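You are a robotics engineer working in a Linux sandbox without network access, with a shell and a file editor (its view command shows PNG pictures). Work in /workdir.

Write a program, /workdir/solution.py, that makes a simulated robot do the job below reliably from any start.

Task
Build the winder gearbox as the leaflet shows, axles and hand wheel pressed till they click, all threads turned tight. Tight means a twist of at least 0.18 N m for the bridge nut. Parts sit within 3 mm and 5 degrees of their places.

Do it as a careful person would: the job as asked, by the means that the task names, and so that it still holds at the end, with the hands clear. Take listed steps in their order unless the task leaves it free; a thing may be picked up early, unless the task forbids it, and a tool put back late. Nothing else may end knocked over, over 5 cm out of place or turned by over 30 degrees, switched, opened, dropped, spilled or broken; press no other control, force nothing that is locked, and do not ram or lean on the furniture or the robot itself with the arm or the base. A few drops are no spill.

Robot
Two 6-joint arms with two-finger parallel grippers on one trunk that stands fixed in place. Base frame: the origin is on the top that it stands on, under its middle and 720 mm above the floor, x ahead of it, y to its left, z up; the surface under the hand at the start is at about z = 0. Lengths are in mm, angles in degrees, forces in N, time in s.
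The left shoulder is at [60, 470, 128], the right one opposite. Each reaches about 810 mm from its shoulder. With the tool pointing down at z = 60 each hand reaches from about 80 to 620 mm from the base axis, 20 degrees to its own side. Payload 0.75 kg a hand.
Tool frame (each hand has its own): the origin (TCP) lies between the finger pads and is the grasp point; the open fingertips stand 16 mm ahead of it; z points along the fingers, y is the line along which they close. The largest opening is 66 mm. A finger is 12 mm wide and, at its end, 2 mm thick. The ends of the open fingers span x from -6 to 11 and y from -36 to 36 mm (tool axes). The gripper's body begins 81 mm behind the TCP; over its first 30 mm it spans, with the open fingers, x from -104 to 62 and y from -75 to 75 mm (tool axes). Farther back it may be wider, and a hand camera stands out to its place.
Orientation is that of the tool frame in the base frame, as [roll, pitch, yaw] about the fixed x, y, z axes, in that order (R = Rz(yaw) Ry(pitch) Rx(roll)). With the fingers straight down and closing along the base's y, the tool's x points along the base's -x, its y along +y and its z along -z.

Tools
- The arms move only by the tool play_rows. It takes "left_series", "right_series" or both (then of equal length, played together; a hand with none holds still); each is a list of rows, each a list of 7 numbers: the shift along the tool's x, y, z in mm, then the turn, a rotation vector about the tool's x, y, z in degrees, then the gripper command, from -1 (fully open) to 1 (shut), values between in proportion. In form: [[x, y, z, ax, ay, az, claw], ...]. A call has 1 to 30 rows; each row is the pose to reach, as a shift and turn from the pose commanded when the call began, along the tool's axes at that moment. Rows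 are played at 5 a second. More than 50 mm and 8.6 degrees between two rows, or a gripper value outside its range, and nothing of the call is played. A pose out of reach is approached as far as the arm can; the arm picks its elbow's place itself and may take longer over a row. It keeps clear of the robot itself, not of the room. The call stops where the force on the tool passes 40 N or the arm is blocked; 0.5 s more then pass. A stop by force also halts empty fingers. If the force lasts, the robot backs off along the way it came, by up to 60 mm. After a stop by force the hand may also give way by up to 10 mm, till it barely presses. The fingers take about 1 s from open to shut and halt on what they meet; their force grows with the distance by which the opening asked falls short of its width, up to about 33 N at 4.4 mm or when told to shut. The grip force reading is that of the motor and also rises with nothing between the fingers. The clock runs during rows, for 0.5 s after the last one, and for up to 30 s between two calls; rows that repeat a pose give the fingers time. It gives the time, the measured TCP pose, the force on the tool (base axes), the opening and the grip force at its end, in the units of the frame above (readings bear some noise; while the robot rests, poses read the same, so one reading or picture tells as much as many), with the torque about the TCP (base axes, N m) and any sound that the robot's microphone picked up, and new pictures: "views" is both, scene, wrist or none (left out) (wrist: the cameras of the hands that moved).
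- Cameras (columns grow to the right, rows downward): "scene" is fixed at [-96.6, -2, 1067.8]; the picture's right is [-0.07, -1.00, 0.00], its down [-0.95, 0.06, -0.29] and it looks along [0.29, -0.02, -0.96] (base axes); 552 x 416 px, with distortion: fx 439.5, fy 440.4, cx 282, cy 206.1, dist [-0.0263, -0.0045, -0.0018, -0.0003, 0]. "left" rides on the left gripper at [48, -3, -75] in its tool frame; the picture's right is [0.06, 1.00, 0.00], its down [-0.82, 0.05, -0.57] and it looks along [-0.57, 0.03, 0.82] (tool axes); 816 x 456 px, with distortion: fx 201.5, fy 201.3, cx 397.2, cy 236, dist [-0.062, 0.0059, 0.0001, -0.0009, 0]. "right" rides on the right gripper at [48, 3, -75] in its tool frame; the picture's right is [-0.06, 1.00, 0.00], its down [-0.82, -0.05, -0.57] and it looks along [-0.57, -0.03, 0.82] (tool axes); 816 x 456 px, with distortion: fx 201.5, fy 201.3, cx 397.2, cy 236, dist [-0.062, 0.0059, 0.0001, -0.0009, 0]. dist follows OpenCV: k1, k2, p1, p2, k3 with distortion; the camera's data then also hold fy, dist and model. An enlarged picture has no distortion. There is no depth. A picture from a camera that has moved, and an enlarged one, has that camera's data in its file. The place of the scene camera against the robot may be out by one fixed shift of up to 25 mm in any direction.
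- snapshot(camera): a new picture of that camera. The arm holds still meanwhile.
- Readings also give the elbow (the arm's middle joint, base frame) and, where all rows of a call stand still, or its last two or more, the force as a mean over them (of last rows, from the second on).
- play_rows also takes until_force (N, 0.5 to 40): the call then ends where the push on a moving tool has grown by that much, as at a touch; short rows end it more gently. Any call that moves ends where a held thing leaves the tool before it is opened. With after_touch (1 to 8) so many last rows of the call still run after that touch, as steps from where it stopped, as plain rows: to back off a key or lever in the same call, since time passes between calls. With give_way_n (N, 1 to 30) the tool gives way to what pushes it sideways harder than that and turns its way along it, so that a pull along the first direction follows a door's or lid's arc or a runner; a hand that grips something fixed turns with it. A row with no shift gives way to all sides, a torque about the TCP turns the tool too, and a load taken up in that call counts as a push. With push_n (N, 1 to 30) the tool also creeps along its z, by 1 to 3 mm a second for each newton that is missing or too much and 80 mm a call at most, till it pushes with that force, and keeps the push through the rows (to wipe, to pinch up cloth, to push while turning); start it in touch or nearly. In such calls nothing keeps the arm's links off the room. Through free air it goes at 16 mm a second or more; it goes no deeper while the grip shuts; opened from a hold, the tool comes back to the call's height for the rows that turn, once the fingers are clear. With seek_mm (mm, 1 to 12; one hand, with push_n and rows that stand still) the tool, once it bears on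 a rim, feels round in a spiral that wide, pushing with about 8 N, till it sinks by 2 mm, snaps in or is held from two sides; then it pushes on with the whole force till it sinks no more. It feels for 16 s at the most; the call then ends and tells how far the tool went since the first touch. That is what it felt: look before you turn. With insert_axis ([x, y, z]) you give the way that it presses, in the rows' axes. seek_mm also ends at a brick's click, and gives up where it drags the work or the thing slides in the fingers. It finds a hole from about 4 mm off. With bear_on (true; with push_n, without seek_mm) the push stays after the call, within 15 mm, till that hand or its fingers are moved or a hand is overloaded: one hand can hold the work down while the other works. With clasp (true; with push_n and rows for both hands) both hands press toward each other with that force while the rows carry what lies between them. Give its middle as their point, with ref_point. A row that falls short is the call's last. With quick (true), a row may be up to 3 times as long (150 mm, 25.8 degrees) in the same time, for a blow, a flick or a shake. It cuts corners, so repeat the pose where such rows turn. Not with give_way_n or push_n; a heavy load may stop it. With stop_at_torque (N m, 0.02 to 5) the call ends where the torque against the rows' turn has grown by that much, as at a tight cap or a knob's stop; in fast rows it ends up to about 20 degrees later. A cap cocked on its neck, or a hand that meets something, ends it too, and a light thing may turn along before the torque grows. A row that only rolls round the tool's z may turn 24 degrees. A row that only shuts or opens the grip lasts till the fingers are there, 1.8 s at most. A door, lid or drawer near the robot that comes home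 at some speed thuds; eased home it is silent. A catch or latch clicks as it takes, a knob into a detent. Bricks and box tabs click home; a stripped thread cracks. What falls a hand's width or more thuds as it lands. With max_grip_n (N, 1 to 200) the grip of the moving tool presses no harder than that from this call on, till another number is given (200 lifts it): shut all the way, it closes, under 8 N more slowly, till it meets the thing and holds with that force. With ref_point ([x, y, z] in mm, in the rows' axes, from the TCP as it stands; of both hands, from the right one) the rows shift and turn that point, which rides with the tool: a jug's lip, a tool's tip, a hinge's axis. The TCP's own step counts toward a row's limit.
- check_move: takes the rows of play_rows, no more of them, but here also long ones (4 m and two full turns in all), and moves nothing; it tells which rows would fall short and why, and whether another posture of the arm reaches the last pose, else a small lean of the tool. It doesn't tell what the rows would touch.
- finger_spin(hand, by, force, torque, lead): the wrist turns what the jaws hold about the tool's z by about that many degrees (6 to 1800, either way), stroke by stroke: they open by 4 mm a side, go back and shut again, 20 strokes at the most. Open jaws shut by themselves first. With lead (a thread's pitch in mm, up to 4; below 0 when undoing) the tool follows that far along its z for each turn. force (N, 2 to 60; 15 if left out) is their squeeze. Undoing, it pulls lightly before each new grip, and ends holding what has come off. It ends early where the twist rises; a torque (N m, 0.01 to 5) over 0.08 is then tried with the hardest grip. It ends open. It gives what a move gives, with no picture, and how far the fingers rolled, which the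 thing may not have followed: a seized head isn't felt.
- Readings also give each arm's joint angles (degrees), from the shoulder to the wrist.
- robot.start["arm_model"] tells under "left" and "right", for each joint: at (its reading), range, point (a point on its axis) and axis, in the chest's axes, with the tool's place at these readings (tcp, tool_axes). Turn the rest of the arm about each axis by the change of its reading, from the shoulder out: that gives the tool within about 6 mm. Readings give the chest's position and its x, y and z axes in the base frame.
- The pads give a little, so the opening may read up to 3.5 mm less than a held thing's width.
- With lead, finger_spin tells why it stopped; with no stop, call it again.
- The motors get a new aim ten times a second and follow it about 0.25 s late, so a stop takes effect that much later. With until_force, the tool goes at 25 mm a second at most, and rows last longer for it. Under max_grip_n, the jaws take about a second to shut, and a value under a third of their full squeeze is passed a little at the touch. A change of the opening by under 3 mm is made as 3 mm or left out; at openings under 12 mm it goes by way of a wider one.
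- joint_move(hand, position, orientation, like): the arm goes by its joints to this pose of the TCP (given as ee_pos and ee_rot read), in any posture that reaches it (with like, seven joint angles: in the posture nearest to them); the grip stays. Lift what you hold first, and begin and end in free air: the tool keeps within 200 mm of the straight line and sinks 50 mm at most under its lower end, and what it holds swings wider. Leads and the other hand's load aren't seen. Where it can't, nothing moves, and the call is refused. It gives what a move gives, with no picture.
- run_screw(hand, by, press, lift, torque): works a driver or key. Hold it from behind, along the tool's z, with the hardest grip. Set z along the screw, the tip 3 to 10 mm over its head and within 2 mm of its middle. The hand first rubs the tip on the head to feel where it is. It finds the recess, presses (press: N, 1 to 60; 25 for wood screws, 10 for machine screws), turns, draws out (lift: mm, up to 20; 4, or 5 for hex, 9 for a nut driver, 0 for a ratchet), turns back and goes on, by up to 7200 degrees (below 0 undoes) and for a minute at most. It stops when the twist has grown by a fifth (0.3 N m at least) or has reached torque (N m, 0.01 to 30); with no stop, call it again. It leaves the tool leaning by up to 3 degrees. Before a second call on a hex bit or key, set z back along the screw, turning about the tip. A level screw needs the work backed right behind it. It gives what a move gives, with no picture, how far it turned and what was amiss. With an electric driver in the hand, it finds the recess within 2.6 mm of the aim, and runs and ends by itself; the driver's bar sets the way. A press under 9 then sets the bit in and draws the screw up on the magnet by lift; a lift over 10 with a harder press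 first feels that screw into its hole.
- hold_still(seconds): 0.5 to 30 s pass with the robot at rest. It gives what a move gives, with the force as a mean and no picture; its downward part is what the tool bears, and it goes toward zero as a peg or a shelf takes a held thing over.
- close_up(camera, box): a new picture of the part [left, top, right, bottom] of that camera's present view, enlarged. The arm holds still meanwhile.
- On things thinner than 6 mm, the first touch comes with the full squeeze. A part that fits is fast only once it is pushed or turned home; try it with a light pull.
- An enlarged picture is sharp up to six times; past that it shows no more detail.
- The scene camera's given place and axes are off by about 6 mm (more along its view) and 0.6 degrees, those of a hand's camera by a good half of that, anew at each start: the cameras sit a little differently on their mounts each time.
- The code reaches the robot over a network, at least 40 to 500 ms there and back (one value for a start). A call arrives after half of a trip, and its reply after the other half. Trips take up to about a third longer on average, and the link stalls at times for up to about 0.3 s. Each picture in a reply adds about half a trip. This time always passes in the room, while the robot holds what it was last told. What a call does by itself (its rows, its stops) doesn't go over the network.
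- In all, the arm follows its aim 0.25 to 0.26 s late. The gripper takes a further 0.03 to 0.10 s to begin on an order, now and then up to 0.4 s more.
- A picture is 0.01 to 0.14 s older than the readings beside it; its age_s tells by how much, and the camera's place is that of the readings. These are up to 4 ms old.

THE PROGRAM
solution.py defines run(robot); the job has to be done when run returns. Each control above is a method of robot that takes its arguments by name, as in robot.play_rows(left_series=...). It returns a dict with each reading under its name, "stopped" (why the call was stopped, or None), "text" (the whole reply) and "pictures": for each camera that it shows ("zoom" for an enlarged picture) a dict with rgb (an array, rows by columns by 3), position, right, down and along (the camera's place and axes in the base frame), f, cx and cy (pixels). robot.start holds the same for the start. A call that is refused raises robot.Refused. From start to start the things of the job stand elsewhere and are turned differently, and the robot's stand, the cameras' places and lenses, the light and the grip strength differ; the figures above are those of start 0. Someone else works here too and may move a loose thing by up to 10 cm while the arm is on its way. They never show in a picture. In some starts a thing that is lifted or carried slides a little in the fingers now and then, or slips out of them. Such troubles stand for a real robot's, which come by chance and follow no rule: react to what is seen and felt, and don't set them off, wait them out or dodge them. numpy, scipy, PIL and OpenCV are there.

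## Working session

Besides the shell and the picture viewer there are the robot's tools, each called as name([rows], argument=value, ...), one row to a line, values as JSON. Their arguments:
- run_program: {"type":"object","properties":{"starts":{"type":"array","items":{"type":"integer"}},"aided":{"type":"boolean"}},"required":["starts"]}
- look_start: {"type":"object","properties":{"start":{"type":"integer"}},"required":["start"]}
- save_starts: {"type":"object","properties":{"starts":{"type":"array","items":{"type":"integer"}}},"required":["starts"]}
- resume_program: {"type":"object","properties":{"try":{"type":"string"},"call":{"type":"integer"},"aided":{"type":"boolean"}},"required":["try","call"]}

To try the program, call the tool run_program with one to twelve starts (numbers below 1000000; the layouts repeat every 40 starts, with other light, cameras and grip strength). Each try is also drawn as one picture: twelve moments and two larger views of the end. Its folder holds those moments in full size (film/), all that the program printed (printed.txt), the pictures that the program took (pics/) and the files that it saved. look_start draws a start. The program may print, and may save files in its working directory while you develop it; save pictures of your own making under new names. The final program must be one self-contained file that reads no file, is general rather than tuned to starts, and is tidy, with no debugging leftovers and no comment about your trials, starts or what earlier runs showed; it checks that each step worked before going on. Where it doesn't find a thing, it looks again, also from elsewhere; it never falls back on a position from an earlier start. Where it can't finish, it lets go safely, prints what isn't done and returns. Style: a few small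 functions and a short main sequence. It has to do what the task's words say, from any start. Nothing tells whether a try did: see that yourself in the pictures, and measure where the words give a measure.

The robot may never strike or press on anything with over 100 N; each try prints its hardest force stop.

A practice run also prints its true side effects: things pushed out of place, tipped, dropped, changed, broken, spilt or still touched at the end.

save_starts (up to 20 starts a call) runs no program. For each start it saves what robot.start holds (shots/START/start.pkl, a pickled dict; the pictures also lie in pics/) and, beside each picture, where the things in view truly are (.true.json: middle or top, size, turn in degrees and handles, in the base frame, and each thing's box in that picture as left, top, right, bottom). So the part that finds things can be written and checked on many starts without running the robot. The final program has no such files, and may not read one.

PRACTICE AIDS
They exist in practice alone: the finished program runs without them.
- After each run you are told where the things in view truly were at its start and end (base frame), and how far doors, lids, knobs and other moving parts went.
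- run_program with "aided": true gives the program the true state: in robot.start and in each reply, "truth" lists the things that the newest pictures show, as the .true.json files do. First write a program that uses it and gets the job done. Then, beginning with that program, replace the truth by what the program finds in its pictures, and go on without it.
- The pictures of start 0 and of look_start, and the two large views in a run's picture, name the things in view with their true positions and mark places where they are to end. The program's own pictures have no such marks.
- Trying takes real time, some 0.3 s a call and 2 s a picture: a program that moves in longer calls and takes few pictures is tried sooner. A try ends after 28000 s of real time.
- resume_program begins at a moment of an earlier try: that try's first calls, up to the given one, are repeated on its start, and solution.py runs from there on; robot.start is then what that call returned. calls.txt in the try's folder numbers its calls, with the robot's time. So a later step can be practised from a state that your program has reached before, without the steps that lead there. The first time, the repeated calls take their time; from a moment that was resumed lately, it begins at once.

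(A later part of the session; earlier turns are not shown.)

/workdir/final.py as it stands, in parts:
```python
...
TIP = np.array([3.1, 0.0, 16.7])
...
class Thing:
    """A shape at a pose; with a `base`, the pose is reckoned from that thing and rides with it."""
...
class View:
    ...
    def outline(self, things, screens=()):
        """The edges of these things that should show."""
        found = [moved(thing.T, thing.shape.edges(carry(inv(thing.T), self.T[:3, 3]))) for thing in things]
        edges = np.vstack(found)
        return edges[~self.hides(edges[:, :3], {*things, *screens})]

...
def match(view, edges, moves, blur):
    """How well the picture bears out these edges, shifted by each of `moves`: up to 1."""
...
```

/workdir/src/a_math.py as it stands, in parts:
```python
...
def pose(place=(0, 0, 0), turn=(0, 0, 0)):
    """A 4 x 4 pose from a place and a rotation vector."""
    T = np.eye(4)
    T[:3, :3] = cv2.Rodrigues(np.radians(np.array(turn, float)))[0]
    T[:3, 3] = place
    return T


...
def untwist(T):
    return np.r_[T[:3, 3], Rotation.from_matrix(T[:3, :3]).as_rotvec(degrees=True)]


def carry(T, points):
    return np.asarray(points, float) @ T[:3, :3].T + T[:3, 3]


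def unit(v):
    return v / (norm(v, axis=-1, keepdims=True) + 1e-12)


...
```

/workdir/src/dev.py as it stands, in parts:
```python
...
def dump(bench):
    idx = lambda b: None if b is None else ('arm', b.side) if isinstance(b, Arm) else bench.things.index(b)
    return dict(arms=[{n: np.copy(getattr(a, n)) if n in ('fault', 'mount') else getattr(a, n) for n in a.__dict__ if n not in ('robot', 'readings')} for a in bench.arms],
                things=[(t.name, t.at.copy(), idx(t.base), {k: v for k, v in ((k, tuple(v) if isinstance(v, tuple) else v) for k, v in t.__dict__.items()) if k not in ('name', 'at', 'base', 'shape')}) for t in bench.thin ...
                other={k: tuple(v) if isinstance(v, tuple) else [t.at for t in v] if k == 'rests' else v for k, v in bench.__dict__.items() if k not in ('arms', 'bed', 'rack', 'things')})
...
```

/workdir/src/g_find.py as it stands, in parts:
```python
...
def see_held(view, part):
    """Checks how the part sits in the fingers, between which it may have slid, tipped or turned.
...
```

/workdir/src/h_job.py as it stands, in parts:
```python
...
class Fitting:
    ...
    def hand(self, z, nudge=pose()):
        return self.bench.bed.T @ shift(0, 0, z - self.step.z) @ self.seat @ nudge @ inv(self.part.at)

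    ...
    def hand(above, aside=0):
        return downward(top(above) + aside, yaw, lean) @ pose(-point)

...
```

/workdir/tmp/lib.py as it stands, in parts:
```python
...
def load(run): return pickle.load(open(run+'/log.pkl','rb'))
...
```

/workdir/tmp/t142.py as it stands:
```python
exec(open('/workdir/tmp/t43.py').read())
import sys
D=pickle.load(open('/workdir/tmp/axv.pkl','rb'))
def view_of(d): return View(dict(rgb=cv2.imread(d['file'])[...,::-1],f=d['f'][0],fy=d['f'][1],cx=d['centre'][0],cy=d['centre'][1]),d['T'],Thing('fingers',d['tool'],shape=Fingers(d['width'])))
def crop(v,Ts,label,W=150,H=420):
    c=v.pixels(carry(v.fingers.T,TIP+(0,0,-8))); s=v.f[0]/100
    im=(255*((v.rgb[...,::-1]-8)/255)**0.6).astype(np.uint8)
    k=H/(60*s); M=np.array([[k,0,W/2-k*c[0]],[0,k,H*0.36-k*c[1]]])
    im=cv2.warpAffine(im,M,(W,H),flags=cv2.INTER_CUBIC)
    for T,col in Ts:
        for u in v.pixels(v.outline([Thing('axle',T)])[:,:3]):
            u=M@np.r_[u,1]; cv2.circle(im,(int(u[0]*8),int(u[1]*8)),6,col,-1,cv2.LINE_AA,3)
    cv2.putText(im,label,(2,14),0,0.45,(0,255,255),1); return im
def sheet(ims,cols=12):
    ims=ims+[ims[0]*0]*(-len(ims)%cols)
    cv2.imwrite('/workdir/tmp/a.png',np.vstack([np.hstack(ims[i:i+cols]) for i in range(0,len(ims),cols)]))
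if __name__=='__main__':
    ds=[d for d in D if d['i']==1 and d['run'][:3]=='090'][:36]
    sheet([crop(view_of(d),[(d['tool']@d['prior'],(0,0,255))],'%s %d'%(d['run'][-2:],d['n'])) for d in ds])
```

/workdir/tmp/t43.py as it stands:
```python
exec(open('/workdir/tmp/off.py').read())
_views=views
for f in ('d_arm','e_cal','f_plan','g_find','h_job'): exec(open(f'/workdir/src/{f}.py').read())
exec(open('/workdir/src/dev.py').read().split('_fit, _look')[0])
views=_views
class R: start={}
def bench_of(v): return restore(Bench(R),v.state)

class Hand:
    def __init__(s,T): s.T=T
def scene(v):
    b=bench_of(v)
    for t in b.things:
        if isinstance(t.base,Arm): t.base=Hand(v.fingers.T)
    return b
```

View /workdir/tmp/a.png

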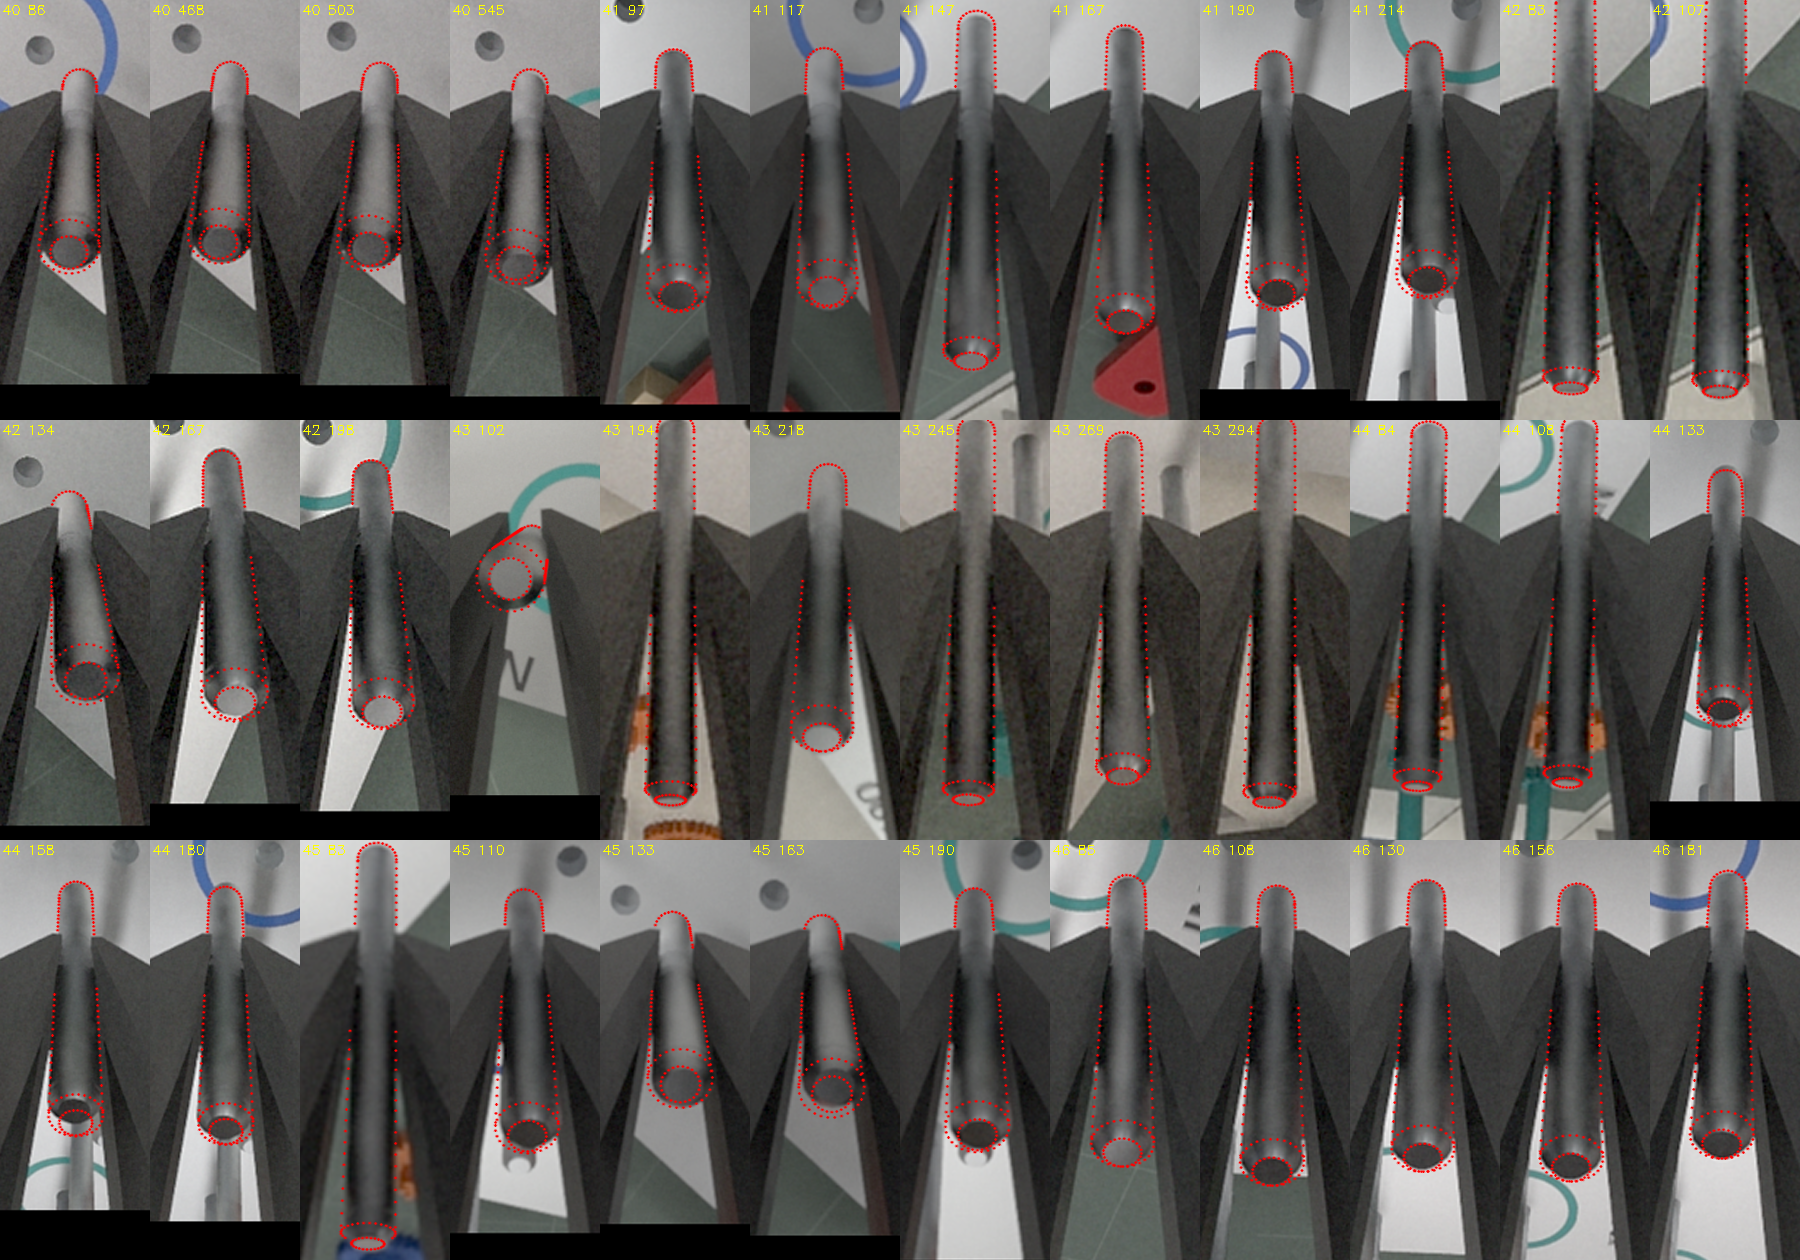

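```bash
cd /workdir && cat > tmp/t143.py <<'EOF'
__name__='x'
exec(open('/workdir/tmp/t142.py').read())
def old(view,hand,at):
    part=Thing('axle',at,Hand(hand)); see_held(view,part); return part.at
def P(*a): pass
def mark(*a): pass
def new(view,hand,at,wf=1,k=33,kt=50):
    part=Thing('axle',at,Hand(hand)); options=[]
    moves = np.array(list(product(np.arange(-7, 7.1, 0.5), [0], range(-9, 10)))) @ hand[:3, :3].T
    costs = norm(moves, axis=1) / k + (moves @ unit(part.place - view.T[:3, 3]) / 12) ** 2
    for tilt in np.arange(-15,16,1.5):
        tipped = hand @ pose(TIP, (0, tilt, 0)) @ pose(-TIP) @ part.at
        edges = view.outline([Thing(part.name, tipped)])
        z=carry(inv(tipped), edges[:, :3])[:, 2]
        top=match(view,edges[z>63.9],moves,0.3); foot=match(view,np.vstack([edges[z<1.3]]*3),moves,0.4)
        scores=(top+wf*foot)/(1+wf)-costs-abs(tilt)/kt
        i=scores.argmax(); options.append((scores[i],pose(moves[i])@tipped,top[i],foot[i]))
    s,T,top,foot=max(options,key=first)
    return inv(hand)@T,top,foot
def delta(a,b): return np.r_[untwist(a@inv(b))[4],(a-b)[:3,3]]
R_=[]
for d in D:
    if d['i']>1 and d['run'][-2:] not in ('40','43'): continue
    v=view_of(d); a=old(v,d['tool'],d['prior']); b,top,foot=new(v,d['tool'],d['prior'])
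    R_.append((d,a,b))
    print(d['run'],d['n'],d['i'],'old',delta(a,d['prior']),'new',delta(b,d['prior']),'%.2f %.2f'%(top,foot))
pickle.dump(R_,open('/workdir/tmp/axr.pkl','wb'))
EOF
python3 tmp/t143.py
```

```text
088_start12 85 1 old [0.   0.44 0.05 0.  ] new [ 0.  -0.5  0.   1. ] 0.58 0.79
088_start12 111 1 old [-0.13  0.08  0.04  0.03] new [0. 0. 0. 0.] 0.74 0.53
088_start12 133 1 old [-2.96 -0.07  0.06  0.71] new [-0. -0.  0.  0.] 0.41 0.54
088_start12 165 1 old [-0.1   0.39  0.05  0.98] new [0.  0.5 0.  1. ] 0.36 0.63
088_start12 190 1 old [-0.02  0.29 -0.03 -0.  ] new [ 0.  0. -0.  0.] 0.75 0.40
088_start16 83 1 old [-0.04 -0.18 -0.02  0.09] new [-0.  0. -0. -0.] 0.44 0.96
088_start16 111 1 old [-0.08 -0.53 -0.1   0.09] new [ 0.  -0.5 -0.   0. ] 0.40 0.64
088_start16 140 1 old [-2.93 -0.28  0.05  0.74] new [ 1.5   4.66 -0.    1.11] 0.38 0.88
088_start16 166 1 old [-3.   -0.32 -0.01  0.76] new [ 1.5   4.68 -0.    1.1 ] 0.37 0.92
088_start16 192 1 old [-0.01  0.27 -0.02 -0.01] new [-0. -0.  0.  0.] 0.54 0.93
088_start22 97 1 old [-2.93 -0.75 -0.    0.87] new [ 0.  0.  0. -0.] 0.26 0.53
088_start22 122 1 old [-0.    0.41  0.04 -0.99] new [-0.  -0.5  0.  -0. ] 0.70 0.99
088_start22 144 1 old [-3.03 -0.46 -0.08 -0.24] new [ 0.  -0.5  0.  -0. ] 0.52 0.98
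088_start22 167 1 old [-3.05 -0.36 -0.05 -0.13] new [-0.  -0.5  0.  -0. ] 0.42 0.70
088_start22 189 1 old [-0.09 -0.08  0.05  0.01] new [-0. -0. -0.  0.] 0.80 0.99
088_start27 84 1 old [-3.07  0.38 -0.19  0.8 ] new [1.5  5.65 0.   1.1 ] 0.40 0.94
088_start27 113 1 old [-2.93  0.33  0.01  0.68] new [1.5  4.68 0.   2.1 ] 0.50 0.81
088_start27 138 1 old [-3.03 -0.66  0.04  0.71] new [-0.  0.  0. -1.] 0.45 0.60
088_start27 164 1 old [-3.01 -0.57  0.06  0.75] new [3.   5.38 0.   2.15] 0.47 0.94
088_start27 189 1 old [ 0.01  0.48 -0.03  0.01] new [ 0.  -0.5 -0.   1. ] 0.80 0.44
088_start28 126 1 old [-0.08  0.31 -0.05  0.01] new [ 0.   0.5 -0.   0. ] 0.68 0.99
088_start28 145 1 old [ 0.07 -0.09 -0.12 -1.02] new [ 1.5   1.2  -0.   -0.98] 0.95 0.59
088_start28 173 1 old [-0.1  -0.07 -0.08  0.06] new [ 0.  0. -0. -0.] 0.55 0.76
088_start28 204 1 old [-0.05 -0.11  0.09  0.02] new [ 0. -0.  0.  0.] 0.28 0.71
088_start28 229 1 old [-0.03 -0.37 -0.02 -0.02] new [-0.  -0.5 -0.   0. ] 0.35 0.76
088_start28 254 1 old [-0.06  0.21  0.06 -0.  ] new [-0.  0. -0.  0.] 0.36 0.76
088_start30 84 1 old [-0.14  0.04 -0.05  0.08] new [ 0.  0. -0.  0.] 0.63 0.89
088_start30 105 1 old [-0.11 -0.02  0.01  0.01] new [ 0.  0.  0. -0.] 0.48 0.42
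088_start30 129 1 old [-0.02 -0.84  0.04 -0.06] new [ 0.  -0.5 -0.  -1. ] 0.45 0.73
088_start30 157 1 old [-0.08 -0.24  0.01 -0.03] new [ 0.  -0.5 -0.   0. ] 0.36 0.62
088_start30 189 1 old [-3.02 -0.53 -0.07  0.71] new [-0. -1.  0.  1.] 0.47 0.54
088_start31 83 1 old [-0.07 -0.09 -0.03  1.11] new [ 0.  0. -0.  1.] 0.35 0.68
088_start31 109 1 old [ 0.05 -0.49 -0.1  -0.02] new [-1.5  -0.64 -0.    0.29] 0.45 0.62
088_start31 139 1 old [-0.11 -0.35 -0.06  0.05] new [ 0.  -0.5 -0.  -0. ] 0.49 0.64
088_start31 164 1 old [-0.1   0.24 -0.01  0.04] new [-1.5  -0.69 -0.   -1.03] 0.38 0.88
088_start31 191 1 old [-0.12  0.3  -0.03  0.05] new [-1.5  -0.72  0.   -0.01] 0.38 0.40
088_start32 121 1 old [3.06 3.51 0.07 2.13] new [ 3.    3.29 -0.    2.18] 0.55 0.92
088_start32 289 1 old [-0.11  0.08  0.04  0.03] new [ 0.  -0.5  0.   1. ] 0.49 0.88
088_start32 316 1 old [0.01 0.4  0.04 0.01] new [-1.5  -0.16  0.   -0.99] 0.39 0.85
088_start32 347 1 old [-0.08 -0.12 -0.02  0.01] new [-0.  -0.5 -0.   0. ] 0.16 0.81
088_start32 374 1 old [-0.03 -0.01  0.04  0.01] new [-1.5  -0.7   0.   -0.97] 0.49 0.69
090_start40 86 1 old [-2.98  0.05 -0.09  0.68] new [ 0. -0.  0.  0.] 0.52 0.21
090_start40 96 2 old [-0.05  0.37  0.03 -0.01] new [ 0.  0. -0. -0.] 0.50 0.18
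090_start40 108 3 old [-0.1   0.21  0.04  0.05] new [ 0.  0. -0.  0.] 0.52 0.10
090_start40 119 4 old [-0.08  0.11  0.05  0.02] new [-0. -0.  0. -0.] 0.51 0.49
090_start40 468 1 old [-0.05 -0.09  0.08 -0.01] new [ 0.  -0.5  0.   0. ] 0.49 0.42
090_start40 480 2 old [-3.04 -0.8  -0.09  0.8 ] new [-0.  0. -0.  0.] 0.28 0.54
090_start40 503 1 old [-3.07 -0.44 -0.05  0.78] new [-3.   -0.29  0.    0.81] 0.41 0.49
090_start40 513 2 old [-0.04 -0.04  0.18 -0.01] new [0. 0. 0. 0.] 0.45 0.56
090_start40 545 1 old [-3.02 -0.42 -0.03 -0.28] new [ 4.5   0.41  0.   -0.76] 0.40 0.47
090_start40 552 2 old [-0.01 -0.6   0.21 -0.01] new [ 0. -0. -0. -1.] 0.34 0.35
090_start40 559 3 old [-3.03 -0.23 -0.06 -0.24] new [ 0.  -0.5 -0.   0. ] 0.37 0.32
090_start40 568 4 old [-0.05 -0.18  0.14 -1.02] new [ 0. -1.  0.  0.] 0.39 0.40
090_start41 97 1 old [-0.14 -0.06  0.08  0.02] new [ 0.  0. -0.  0.] 0.63 0.98
090_start41 117 1 old [ 0.04 -0.39 -0.04 -0.01] new [ 0.  -0.5  0.   0. ] 0.55 0.40
090_start41 147 1 old [ 0.01 -0.18 -0.04  0.04] new [ 0.  -0.5  0.   0. ] 0.54 0.93
090_start41 167 1 old [-0.12 -0.14  0.01  0.05] new [-0. -0.  0.  0.] 0.33 0.97
090_start41 190 1 old [-0.04  0.19  0.07 -0.01] new [-0.  0.  0.  0.] 0.82 0.80
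090_start41 214 1 old [-0.08  0.82  0.01 -0.99] new [0. 0. 0. 0.] 0.69 0.78
090_start42 83 1 old [-0.04 -0.03 -0.02  0.08] new [-0.  0. -0.  0.] 0.43 0.94
090_start42 107 1 old [ 0.03 -0.33 -0.03  0.09] new [ 1.5   0.12  0.   -0.29] 0.48 0.95
090_start42 134 1 old [-0.07  0.1   0.03  0.03] new [ 0.  0. -0.  0.] 0.39 0.37
090_start42 167 1 old [-0.07  0.36  0.02  0.03] new [ 0.   0.5 -0.   0. ] 0.48 0.99
090_start42 198 1 old [-0.01  0.11 -0.02 -0.02] new [ 0.  0. -0.  0.] 0.55 0.82
090_start43 102 1 old [-2.91 -3.12  0.03 -0.61] new [ 0. -0.  0.  0.] 0.70 0.38
090_start43 112 2 old [-2.97 -2.6  -0.04 -1.59] new [4.5  4.32 0.   2.84] 0.70 0.58
090_start43 125 3 old [-2.98 -2.64 -0.02 -0.62] new [-1.5  -1.09  0.   -0.31] 0.73 0.41
090_start43 136 4 old [0.03 0.2  0.04 1.09] new [-1.5  -1.09  0.   -0.31] 0.66 0.33
090_start43 194 1 old [ 0.09 -0.46  0.14  0.08] new [-0.  -0.5 -0.  -0. ] 0.61 0.88
090_start43 218 1 old [ 0.06 -0.22 -0.1  -0.03] new [ 0.  -0.5  0.  -0. ] 0.58 0.24
090_start43 245 1 old [-0.06 -0.07  0.1   0.08] new [0. 0. 0. 0.] 0.81 0.82
090_start43 269 1 old [-0.01 -0.31  0.06  0.06] new [ 0.  -0.5 -0.   0. ] 0.44 0.91
090_start43 294 1 old [-0.07 -0.1   0.07  0.1 ] new [-0.  0.  0. -0.] 0.58 0.87
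090_start44 84 1 old [ 0.02 -0.52  0.01  0.01] new [-0.  -0.5  0.   0. ] 0.63 0.90
090_start44 108 1 old [-0.05 -0.68  0.05  0.11] new [-0.  -0.5 -0.   0. ] 0.91 0.92
090_start44 133 1 old [0.   0.8  0.08 0.02] new [ 0.   0.5 -0.  -0. ] 0.73 0.73
090_start44 158 1 old [-0.06  0.68  0.03  1.03] new [-1.5  -0.19 -0.    0.01] 0.73 0.87
090_start44 180 1 old [0.04 0.72 0.06 0.01] new [-0.   0.5  0.  -0. ] 0.76 0.45
090_start45 83 1 old [ 0.01 -0.29  0.05  0.11] new [-0. -0. -0. -0.] 0.79 0.97
090_start45 110 1 old [-0.02  0.35  0.04  0.  ] new [ 0.  0. -0. -0.] 0.76 0.51
090_start45 133 1 old [-0.05 -0.02  0.06 -0.  ] new [-3.    0.09  0.   -0.29] 0.48 0.47
090_start45 163 1 old [-0.15  0.62  0.01  0.03] new [ 0.   0.5  0.  -0. ] 0.51 0.28
090_start45 190 1 old [-0.    0.    0.06  0.  ] new [-0.  0.  0.  0.] 0.79 0.28
090_start46 85 1 old [-0.07 -0.13  0.1   0.01] new [0. 0. 0. 0.] 0.33 0.58
090_start46 108 1 old [-0.09 -0.09  0.11  0.03] new [ 0.  0. -0.  0.] 0.87 0.95
090_start46 130 1 old [-0.14 -0.02  0.09  0.04] new [-0.  0. -0.  0.] 0.67 0.97
090_start46 156 1 old [-0.08 -0.09  0.11  0.03] new [-0.  0. -0.  0.] 0.59 0.97
090_start46 181 1 old [-0.06 -0.2   0.02  0.01] new [ 0.  -0.5  0.   0. ] 0.68 0.73
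090_start47 97 1 old [-0.13 -0.45  0.11  0.04] new [-0.  -0.5  0.  -0. ] 0.73 0.65
090_start47 117 1 old [ 0.04  0.08 -0.09 -0.05] new [-0. -0. -0. -0.] 0.88 0.62
090_start47 142 1 old [-0.19  0.21  0.09  0.04] new [-0.  -0.5  0.   1. ] 0.82 0.65
090_start47 164 1 old [ 0.    0.13 -0.09 -0.03] new [-0.  0. -0. -0.] 0.74 0.68
090_start47 190 1 old [-0.02  1.02  0.03  0.02] new [-0. -0. -0.  1.] 0.18 0.95
090_start47 222 1 old [-0.07 -0.04  0.09  0.05] new [-0. -0. -0. -0.] 0.60 0.94
090_start47 248 1 old [-0.14  0.01  0.18  0.04] new [-0.  0.  0.  0.] 0.83 0.49
```

```bash
cd /workdir && cat > tmp/t144.py <<'EOF'
__name__='x'
exec(open('/workdir/tmp/t142.py').read())
moves0=np.array(list(product(np.arange(-7, 7.1, 0.5), [0], range(-9, 10))))
def table(view,hand,at):
    part=Thing('axle',at,Hand(hand)); rows=[]
    moves = moves0 @ hand[:3, :3].T
    los=(moves @ unit(part.place - view.T[:3, 3]))
    for tilt in range(-15,16,3):
        tipped = hand @ pose(TIP, (0, tilt, 0)) @ pose(-TIP) @ part.at
        edges = view.outline([Thing(part.name, tipped)])
        z=carry(inv(tipped), edges[:, :3])[:, 2]
        g=[edges[z>63.9],edges[z<1.3],edges[(z>=1.3)&(z<=63.9)]]
        rows.append((tilt,inv(hand)@tipped,[len(e) for e in g],[match(view,np.vstack([e]*12),moves,0.4) if len(e) else 0*los for e in g]))
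    return los,rows
out=[]; rng=np.random.default_rng(0)
for d in D:
    if d['run'][:3]!='090' and not (d['run'][-2:]=='32' and d['n']==121): continue
    if d['i']>2: continue
    v=view_of(d)
    out.append((d,'same',d['prior'],table(v,d['tool'],d['prior'])))
    if d['run'][:3]=='090' and d['i']==1:
        tilt=rng.choice([-9,-6,0,6,9]); s=np.array([rng.uniform(-1.5,1.5),0,rng.choice([-5,-3,3,5])]) if tilt==0 or rng.random()<.5 else np.zeros(3)
        at=pose(s)@pose(TIP,(0,tilt,0))@pose(-TIP)@d['prior']
        out.append((d,'pert',at,table(v,d['tool'],at)))
pickle.dump(out,open('/workdir/tmp/axt.pkl','wb'))
EOF
time python3 tmp/t144.py
cat > tmp/t145.py <<'EOF'
__name__='x'
exec(open('/workdir/tmp/t142.py').read())
moves0=np.array(list(product(np.arange(-7, 7.1, 0.5), [0], range(-9, 10))))
O=pickle.load(open('/workdir/tmp/axt.pkl','rb'))
def solve(tab,wt,wf,k,kt,kl):
    los,rows=tab; best=[]
    for tilt,T,n,sc in rows:
        w=np.array(n)*[wt,wf,1.]
        s=(w@np.array(sc))/w.sum()-norm(moves0,axis=1)/k-(los/kl)**2-abs(tilt)/kt
        best.append((s.max(),pose(moves0[s.argmax()])@T))
    return max(best,key=first)[1]
print([r[2] for r in O[0][3][1]])
for wt,wf,k,kt,kl in [(1,1,33,50,12),(3,3,33,50,12),(5,5,33,50,12),(5,8,33,50,12),(8,8,33,50,12),(4,8,33,50,12),(3,6,33,50,12),(7,7,33,50,12),(7,7,25,35,12),(5,5,25,35,12),(7,7,50,50,12),(30,30,33,50,12),(10,5,33,50,12)]:
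    e={'same':[], 'pert':[]}
    for d,kind,at,tab in O:
        T=solve(tab,wt,wf,k,kt,kl); dl=T[:3,3]-d['prior'][:3,3]
        eye=carry(inv(d['tool']),d['T'][:3,3]); s=unit(d['prior'][:3,3]-eye); across=dl-s*(dl@s)
        if d['run'][:3]=='088': real=np.r_[untwist(T@inv(d['prior']))[4],dl]; continue
        e[kind].append((abs(untwist(T@inv(d['prior']))[4]),abs(dl[0]),norm(across)))
    a,b=np.array(e['same']),np.array(e['pert'])
    print((wt,wf,k,kt,kl),'same: tilt',(a[:,0]>1).sum(),'x>1',(a[:,1]>1.1).sum(),'of',len(a),'| pert: tilt',(b[:,0]>4).sum(),'x>1.2',(b[:,1]>1.2).sum(),'across>1.2',(b[:,2]>1.2).sum(),'of',len(b),'real',real)
EOF
python3 tmp/t145.py
```

```text
[[25, 4, 88], [25, 8, 84], [25, 9, 76], [25, 10, 75], [25, 13, 75], [25, 15, 75], [25, 15, 76], [25, 15, 79], [25, 16, 82], [25, 16, 83], [25, 16, 83]]
(1, 1, 33, 50, 12) same: tilt 6 x>1 2 of 50 | pert: tilt 20 x>1.2 24 across>1.2 18 of 43 real [ 3.    3.29 -0.    2.18]
(3, 3, 33, 50, 12) same: tilt 4 x>1 1 of 50 | pert: tilt 12 x>1.2 16 across>1.2 9 of 43 real [ 3.    3.29 -0.    2.18]
(5, 5, 33, 50, 12) same: tilt 6 x>1 0 of 50 | pert: tilt 8 x>1.2 13 across>1.2 8 of 43 real [ 3.    3.29 -0.    2.18]
(5, 8, 33, 50, 12) same: tilt 5 x>1 1 of 50 | pert: tilt 8 x>1.2 12 across>1.2 5 of 43 real [ 3.    3.29 -0.    2.18]
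(8, 8, 33, 50, 12) same: tilt 6 x>1 0 of 50 | pert: tilt 7 x>1.2 11 across>1.2 6 of 43 real [ 3.    3.29 -0.    2.18]
(4, 8, 33, 50, 12) same: tilt 5 x>1 1 of 50 | pert: tilt 7 x>1.2 10 across>1.2 4 of 43 real [ 3.    3.29 -0.    2.18]
(3, 6, 33, 50, 12) same: tilt 4 x>1 1 of 50 | pert: tilt 8 x>1.2 11 across>1.2 5 of 43 real [ 3.    3.29 -0.    2.18]
(7, 7, 33, 50, 12) same: tilt 6 x>1 0 of 50 | pert: tilt 7 x>1.2 11 across>1.2 6 of 43 real [ 3.    3.29 -0.    2.18]
(7, 7, 25, 35, 12) same: tilt 1 x>1 0 of 50 | pert: tilt 12 x>1.2 15 across>1.2 9 of 43 real [ 3.    3.29 -0.    2.18]
(5, 5, 25, 35, 12) same: tilt 2 x>1 0 of 50 | pert: tilt 15 x>1.2 18 across>1.2 12 of 43 real [ 3.    3.29 -0.    2.18]
(7, 7, 50, 50, 12) same: tilt 7 x>1 1 of 50 | pert: tilt 7 x>1.2 13 across>1.2 7 of 43 real [ 3.    3.29 -0.    2.18]
(30, 30, 33, 50, 12) same: tilt 6 x>1 0 of 50 | pert: tilt 5 x>1.2 11 across>1.2 5 of 43 real [ 3.    3.29 -0.    2.18]
(10, 5, 33, 50, 12) same: tilt 5 x>1 0 of 50 | pert: tilt 11 x>1.2 17 across>1.2 10 of 43 real [ 3.    3.29 -0.    2.18]
real	2m25.479s
user	2m21.890s
sys	0m13.018s
```

```bash
cd /workdir && cat src/f_plan.py src/d_arm.py
```

```text
# ---------------------------------------------------------------- room for the hand

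Grip = namedtuple("Grip", "height width")
GRIPS = {"axle": Grip(27, 6), "short spacer": Grip(4, 13), "medium spacer": Grip(10, 13),
         "long spacer": Grip(18, 13), "pillar": Grip(36, 13), "input gear": Grip(52, 14),
         "double gear": Grip(11.5, 27), "output gear": Grip(13, 30.6), "bridge": Grip(1, 30),
         "nut": Grip(6.5, 26), "hand wheel": Grip(7, 42)}
WORK_MIDDLE = np.array([250.0, 300.0, 0.0])  # of the left arm
CLEAR = 95.0  # whatever is carried this high passes over everything
HAND_BOXES = np.array([[(-35, -75, -111), (30, 75, -81)], [(-120, -25, -140), (-60, 25, -88)],
                       [(30, -25, -110), (62, 25, -68)], [(-45, -40, -240), (45, 40, -111)]], float)
HAND_CORNERS = np.array([np.where((i & 1, i & 2, i & 4), *box) for box in HAND_BOXES for i in range(8)])
STANDS = (0, 40, 270, 300), (0, 24, 57, 300)  # heights, and how far the stands at the back lean away there
TRUNK = np.vstack([circle(45, z) for z in (20, 60, 100, 130)] + [circle(22, z, -z / 4) for z in range(80, 400, 20)]
                  + [circle(radius, z) + np.r_[SHOULDER * [1, side, 0], 0, 0, 0] for side in (1, -1)
                     for radius, z in ((110, 10), (110, 50), (110, 88), (85, 88), (55, 130), (55, 180))])[:, :3]


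def hand_at(point, yaw, lean=0):
    """The tool's pose with the fingertips at this point."""
    return downward(point, yaw, lean) @ pose(-TIP)


def strain(T, side):
    """How awkward this pose is for an arm; infinite out of reach."""
    span = norm(wrist_of(T, side))
    if span > 592:
        return np.inf
    q = joints_for(T, side)
    if abs(q[5]) > 160 or abs(q[0]) > 150 or not 15 < q[4] < 122:
        return np.inf
    return (q[5] / 110) ** 2 + (max(0, span - 555) / 25) ** 2


def clearance(T, opening, points, backdrop):
    """How near the hand comes to these points and to the leaning backdrop on its way down to T."""
    p = carry(inv(T), points - UP * np.arange(0, 60, 12)[:, None, None])
    boxes = [np.maximum(low - p, p - high).max(-1).min() for low, high in HAND_BOXES]
    x, _, z = carry(T, HAND_CORNERS).T
    return min(Fingers(opening).gap(p).min(), *boxes, (backdrop + np.interp(z, *STANDS) - x).min())


def crowding(room):
    return max(0, 14 - room) ** 2 / 20 + 30 * (room < 0)


def stance(bench, arm, foot, grip, lean, yaws, part, *obstacles):
    """The cost and yaw of the best way for this arm to take this grip on what stands at `foot`."""
    if norm(foot - SHOULDER * [1, arm.side, 0]) > 570 + 4 * abs(lean):
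        return np.inf, 0
    points = np.vstack([TRUNK, *obstacles] + [carry(thing.T, thing.shape.rims[::3, :3]) for thing in bench.others(part)
                                              if norm((thing.place - foot)[:2]) > 5 and not isinstance(thing.shape, Plate)])
    points = np.vstack([points[norm((points - foot)[:, :2], axis=1) < 260], -999 * UP])
    options = [(np.inf, 0)]
    for yaw in yaws:
        low, high = (hand_at((*foot[:2], z + grip.height), yaw, lean) for z in (foot[2], CLEAR))
        cost = max(strain(low, arm.side), strain(high, arm.side))
        if cost < min(options)[0]:
            room = clearance(low, grip.width + 12, points, bench.backdrop + 20 * (part.name == "bridge"))
            options.append((cost + crowding(room), yaw))
    return min(options)


ALL_ROUND = range(0, 360, 15)
Move = namedtuple("Move", "cost arm lean pick_yaw place_yaw goal")


def best_move(bench, part, start, goal, leans):
    """The handiest way for one arm to bring a part from one pose to another; a nut is turned badly at full stretch."""
    best, ways = Move(np.inf, *[None] * 5), [(ALL_ROUND, ALL_ROUND)]
    if part.name == "bridge":
        ways = [[[heading(T[:3, 0]) + flip] for T in (start, goal)] for flip in (0, 180)]
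    for lean, arm, yaws in product(leans, bench.arms, ways):
        cost, chosen = abs(lean) / 6, []
        for T, choice in zip((start, goal), yaws):
            if cost < best.cost:
                extra, yaw = stance(bench, arm, T[:3, 3], GRIPS[part.name], lean, choice, part)
                cost, chosen = cost + extra * (4 if part.name == "nut" and T[2, 3] > BED_TOP else 1), chosen + [yaw]
        if cost < best.cost:
            best = Move(cost, arm, lean, *chosen, goal)
    return best


LEANS = 0, 8, -8, 16, -16, 24, -24


def stops(bench, part):
    """Where a part may be set down on its way: an axle in a free hole, anything else on the bare table."""
    if part.name == "axle":
        holes = [bench.bed.T @ shift(i * PITCH, 0, AXLE_FOOT) for i in range(-2, 3)]
        return [T for T in holes if all(norm(T[:3, 3] - thing.place) > 5 for thing in bench.things)]
    spots = np.array(list(product(range(95, 320, 20), range(-300, 301, 25), [2])), float)
    room = np.min([thing.gap(spots + UP * thing.place[2]) for thing in bench.others(part) + bench.rests], axis=0)
    spots = sorted(spots[room > part.shape.half[0] + 16], key=lambda spot: norm(abs(spot) - SHOULDER * [1, -1, 0]))
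    return [shift(x, y, 0) for x, y, _ in spots[:40]]


def next_move(bench, part, goal, straight):
    """The move to the goal, or to a stop on the way there if two moves are handier than one."""
    last_leans = [0] if part.name == "nut" else LEANS
    best = best_move(bench, part, part.T, goal, last_leans)
    least = best.cost - {"nut": 1, "hand wheel": 1, "bridge": 99}.get(part.name, 3)
    for stop in stops(bench, part) if least > 0 and not (straight and least < np.inf) else ():
        second = best_move(bench, part, stop, goal, last_leans[:2])
        if second.cost < least and norm((stop - goal)[:3, 3]) > 5:
            first = best_move(bench, part, part.T, stop, LEANS)
            if first.cost + second.cost < least:
                best, least = first, first.cost + second.cost
    if best.cost == np.inf:
        raise Trouble(f"the {part.name} is out of reach")
    return best


SIDE_LEAN, PINCH_HEIGHT, STANDBY, GEAR_LIFT = 65, 21, 30, 38
HAND_POINTS = np.vstack([list(product(*np.linspace(*box, 5).T)) for box in HAND_BOXES]
                        + [list(product((-28, 28), (-32, 32), (-50, -65)))])
Team = namedtuple("Team", "cost pincher yaw lift")


def beside(foot, yaw, back=0):
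    """The hand's pose from the side, so far short of pinching an axle that stands at `foot`."""
    return hand_at(foot + UP * PINCH_HEIGHT + spin(2, yaw)[:3, 0] * (back - 2), yaw, SIDE_LEAN)


def team_up(bench, axle, wheel):
    """The handiest way for one hand to pinch an axle from the side while the other holds its gear up by the wheel."""
    low = np.vstack([TRUNK] + [carry(thing.T, thing.shape.rims[:, :3]) for thing in bench.things + bench.rests
                               if thing.name in ("rack", "rest", "pillar")])
    best = Team(np.inf, None, None, None)
    for (pincher, lifter), flank, slant in product((bench.arms, bench.arms[::-1]), (1, -1), range(-10, 41, 10)):
        yaw = heading(bench.bed.T[:3, 0]) + flank * (90 + slant)
        poses = [beside(axle.place, yaw, back) for back in (0, STANDBY)]
        cost = max(strain(T, pincher.side) for T in poses) + abs(slant - 15) / 15
        if cost < best.cost:
            elbow, wrist = (frame[:3, 3] for frame in links(joints_for(poses[1], pincher.side), pincher.side)[2:4])
            room = min(*(clearance(T, 14, low, bench.backdrop + 10) for T in poses),
                       norm(np.linspace(elbow, wrist, 12)[:, None] - TRUNK, axis=2).min() - 35)
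            cost += crowding(room)
        for lean in range(-40, 41, 10) if cost < best.cost else ():
            extra, turn = stance(bench, lifter, wheel.place + UP * GEAR_LIFT, GRIPS[wheel.name], lean, ALL_ROUND, wheel,
                                 carry(poses[0], HAND_POINTS))
            if cost + extra + abs(lean) / 20 < best.cost:
                best = Team(cost + extra + abs(lean) / 20, pincher, yaw, Move(extra, lifter, lean, turn, turn, None))
                best_room = room, slant
    if best.cost == np.inf:
        raise Trouble("the hands do not reach the axle under the input gear")
    P('team', best.cost, best.pincher.name, wrap(best.yaw), best_room, best.lift[2:4])
    return best


# ---------------------------------------------------------------- one arm


class Trouble(Exception):
    """A step went wrong."""


class Arm:
    """Moves in true poses: `fault` holds the offsets of its joints and of its hand."""

    def __init__(self, robot, side, readings):
        self.robot, self.side, self.readings = robot, side, readings
        self.name = "left" if side > 0 else "right"
        self.fault, self.mount = np.zeros(12), MOUNT[side]
        self.astray, self.fingers_seen = True, False
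        self.opening, self.command, self.lag = 66.0, None, np.zeros(3)
        self.clicks, self.pops, self.snapped = 0, 0, False

    def call(self, control, **arguments):
        try:
            reply = getattr(self.robot, control)(**arguments)
        except self.robot.Refused as refusal:
            raise Trouble(refusal) from None
        self.readings.update(reply)
        for sound in re.findall("snap|pop", " ".join(re.findall("^heard.*", reply["text"], re.MULTILINE))):
            self.snapped = sound == "snap"
            self.clicks += 1 if self.snapped else -1
            self.pops += not self.snapped
        return reply

    def reading(self, key):
        return self.readings[f"{self.name}_{key}"]

    @property
    def q(self):
        turn = Rotation.from_euler("xyz", self.reading("ee_rot"), degrees=True).as_rotvec(degrees=True)
        return joints_for(pose(self.reading("ee_pos"), turn), self.side)

    @property
    def T(self):
        return self.tool(self.q, self.fault)

    @property
    def width(self):
        return self.reading("gripper_width")

    @property
    def torque(self):
        return self.reading("moment")[2]

    @property
    def repose(self):
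        """The aims under which the arm stays where it is and pushes on nothing."""
        q = np.delete(self.reading("joint angles"), 2) * (-self.side, 1, 1, -self.side, 1, -self.side)
        return q + sag(q)

    def tool(self, q, fault):
        return tool_at(q + fault[:6], self.side) @ twist(fault[6:])

    def levers(self, point):
        return levers(self.q + self.fault[:6], self.side, point)

    def leads(self, point, force):
        return leads(self.q + self.fault[:6], self.side, point, force)

    def aim(self, T):
        q = joints_for(T @ inv(twist(self.fault[6:])), self.side) - self.fault[:6]
        return q + sag(q)

    def jump(self, q):
        """Goes to these joint aims by the robot's own planner, which also makes the command known."""
        T = tool_at(q, self.side)
        self.call("joint_move", hand=self.name, position=T[:3, 3].tolist(), like=self.reading("joint angles"),
                  orientation=Rotation.from_matrix(T[:3, :3]).as_euler("xyz", degrees=True).tolist())
        self.command, self.astray = q, False

    def series(self, aims):
        """These joint aims as the rows of one call."""
        origin = inv(tool_at(self.command, self.side))
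        return {self.name + "_series": [[*untwist(origin @ tool_at(q, self.side)).tolist(), 1 - self.opening / 33] for q in aims]}

    def reaches(self, poses):
        return "fall short" not in self.call("check_move", **self.series(map(self.aim, poses)))["text"]

    def play(self, keys, **options):
        """Plays joint aims, one a row, with more rows between those that lie too far apart."""
        aims = []
        for a, b in zip([self.command, *keys], keys):
            step = untwist(inv(tool_at(a, self.side)) @ tool_at(b, self.side))
            rows = max(norm(step[:3]) / 45, norm(step[3:]) / 8) if any(a[:5] != b[:5]) else 0
            aims += list(np.linspace(a, b, int(rows) + 2)[1:])
        for batch in (aims[i:i + 30] for i in range(0, len(aims), 30)):
            reply = self.call("play_rows", **self.series(batch), views="none", **options)
            self.command = batch[-1]
            if reply["stopped"] or "out of reach" in reply["text"]:
                self.command, self.astray = self.q + (0 if reply["stopped"] else sag(self.q)), True
                raise Trouble(reply["stopped"] or f"the {self.name} arm does not reach")

    def travel(self, T, rest=2):
        """Goes through free air, swinging round the shoulder, the wrist the way its joints allow."""
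        if self.astray:
            self.jump(self.repose)
        start, end, axis = self.command, self.aim(T), SHOULDER * [1, self.side, 0]
        a, b = (tool_at(q, self.side)[:3, 3] - axis for q in (start, end))
        ends = np.array([(np.radians(heading(p)), norm(p[:2]), p[2]) for p in (a, b)])
        turn = abs(end - start)
        count = int(max(norm(np.diff(ends, axis=0) * (ends[:, 1].max(), 1, 1)) / 35, turn.max() / 5,
                        turn[[0, 3, 5]].sum() / 7)) + 1
        aims = []
        for share in np.arange(1, count + 1) / count:
            angle, radius, z = ends[0] + (ends[1] - ends[0]) * share
            step = tool_at(start + (end - start) * share, self.side)
            step[:3, 3] = axis + (min(radius * np.cos(angle), max(a[0], b[0], 220)), radius * np.sin(angle), z)
            aims.append(joints_for(step, self.side))
        self.play(aims + [end] * rest)

    def glide(self, T, step=10, rest=2, **options):
        """Goes in a straight line from where the tool is, leading each joint by its friction."""
        origin = self.T
        way = untwist(inv(origin) @ T)
        count = int(max(norm(way[:3]) / step, norm(way[3:]) / 5)) + 1
        aims = np.array([self.aim(origin @ twist(way * i / count)) for i in range(count + 1)])
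        aims = list(aims[1:] + FRICTION * np.clip((aims[1:] - aims[0]) / 0.15, -1, 1))
        self.play(aims + aims[-1:] * rest, **options)

    def lower(self, T, step=5, rest=1):
        """Glides down through free air and learns how far the fingertips trail."""
        self.glide(pose(-self.lag) @ T, step, rest)
        off = carry(self.T, TIP) - carry(T, TIP)
        self.lag = np.clip(self.lag + off * (0.5, 0.5, 0.7), (-2, -2, -5), (2, 2, 5))

    def centre(self, point, target, within, way=None):
        """Aims a point of the tool at the target by the wrist alone; returns how far it then has to go along `way`.

        The joints stick and slip, so the fewer of them move, the truer is the way: by default that of the shoulder."""
        for count in range(14):
            place = carry(self.T, point)
            levers = self.levers(place)
            turns = np.linalg.solve(np.c_[levers[1] if way is None else way, levers[3], levers[4]], target - place)
            rest, turns = turns[0], turns[1:]
            off = abs(turns) * norm(levers[3:5], axis=1)
            P('  centre', off * np.sign(turns))
            if norm(off) < within * (1 + count / 12):
                break
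            lead = (turns + np.clip(0.7 * turns, -0.14, 0.14)) * (off > within / 2)
            self.play([self.repose + np.r_[0, 0, 0, lead, 0]] * 2)
        return rest

    def dip(self, point, target, depth):
        """Lowers a point of the tool so far past the target by the shoulder alone."""
        turn = self.centre(point, target, 0.6) + depth / norm(self.levers(target)[1])
        leads = np.sign(turn) * np.r_[0, np.linspace(0.4, FRICTION[1] + abs(turn), 7)]
        self.play([self.repose + lead * SHOULDER_ALONE for lead in leads])

    def rise(self, z, rest=0):
        """Lifts the fingertips straight up to this height."""
        self.glide(pose(UP * max(15, z - carry(self.T, TIP)[2])) @ self.T, 15, rest)

    def click(self, point, most):
        """Bears down ever harder till it snaps; returns False if nothing was there to bear on.

        The shoulder does the work; the other joints are led by just what they yield, so that they drag nothing aside."""
        force, base, floor = 0, self.repose, carry(self.T, TIP)[2] - 8
        shoulder = max(self.command[1], base[1] + FRICTION[1])
        while not self.snapped and force < most and self.reading("ft_force")[2] < 33:
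            if carry(self.T, TIP)[2] < floor:
                return False
            shoulder += 0.35
            per_newton = self.leads(point, -UP)
            force = max(0, (shoulder - FRICTION[1] - self.repose[1]) / per_newton[1])
            q0 = self.q
            self.play([np.where(SHOULDER_ALONE, shoulder, base + force * per_newton)] * 3)
            P('  bear', force, self.q - q0, self.reading('ft_force'), self.reading('moment'), carry(self.T, TIP) - point)
        P('click', self.snapped, force, self.reading('ft_force'), carry(self.T, TIP) - point)
        return True

    def ease(self, point):
        """Takes the load off all joints at once and lifts, so that the fingertips have no time to drag."""
        aims = self.repose + self.leads(point, 10 * UP)
        self.play([aims, aims - 2 * SHOULDER_ALONE])

    def push(self, force, point):
        """Bears down on a point harder by this force."""
        lead = self.leads(point, -force * UP)
        self.play([self.command + lead * share for share in (0.5, 1, 1, 1)])

    def roll(self, angle, step, **options):
        """Turns the last joint alone to this angle; returns whether no torque stopped it."""
        angles = np.linspace(self.command[5], angle, int(abs(angle - self.command[5]) / step) + 2)[1:]
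        try:
            self.play([np.r_[self.command[:5], a] for a in angles], **options)
        except Trouble as stop:
            if "torque" not in str(stop):
                raise
            return False
        return True

    def grip(self, opening, **options):
        rows = 2 + int(abs(self.width - opening) / 12)
        self.opening = opening
        self.play([self.command] * rows, **options)

    def look(self, points=None):
        """An enlarged picture that takes in these points, or all that lies below the hand."""
        T, size = self.T @ self.mount, np.array([816, 456])
        uv = np.array([(198, 5), (596, 223)])
        if points is not None:
            p = carry(inv(T), points)
            xy = np.clip(p[:, :2] / np.maximum(p[:, 2:], 1), -2, 2)
            uv = xy * (1 + BARREL * np.minimum((xy ** 2).sum(1, keepdims=True), 3)) * FOCAL + CENTRE
        half = size / 2 * np.clip(((np.ptp(uv, axis=0) + 10) / size).max(), 1 / 6, 0.8)
        middle = np.clip((uv.min(0) + uv.max(0)) / 2, half, size - half)
        box = [int(round(edge)) for edge in (*(middle - half), *(middle + half))]
        picture = self.call("close_up", camera=self.name, box=box)["pictures"]["zoom"]
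        return View(picture, T, Thing("fingers", self.T, shape=Fingers(self.width)))

    def find_fingers(self):
        """Learns how the camera sits on its mount from where it sees the fingers."""
        edges = moved(self.T, Fingers(self.width).edges(None))
        view = self.look(carry(self.T, TIP + [(x, y, 0) for x in (-25, 25) for y in (-60, 60)]))
        moves = np.array([move + UP * z for move in grid(9, 1) for z in np.arange(-15, 16, 1.5)]) @ self.T[:3, :3].T
        best = pose(moves[match(view, edges, moves, 0.7).argmax()])
        found, share = fit(view, best @ self.T @ pose(TIP), moved(best, edges), np.repeat([5, 0.2], 3), (1.5, 1, 0.7))
        if share > 0.6:
            self.mount, self.fingers_seen = pose(TIP) @ inv(found) @ self.T @ self.mount, True


FOCAL, CENTRE, BARREL = 201.5, (397.2, 236), -0.062
```

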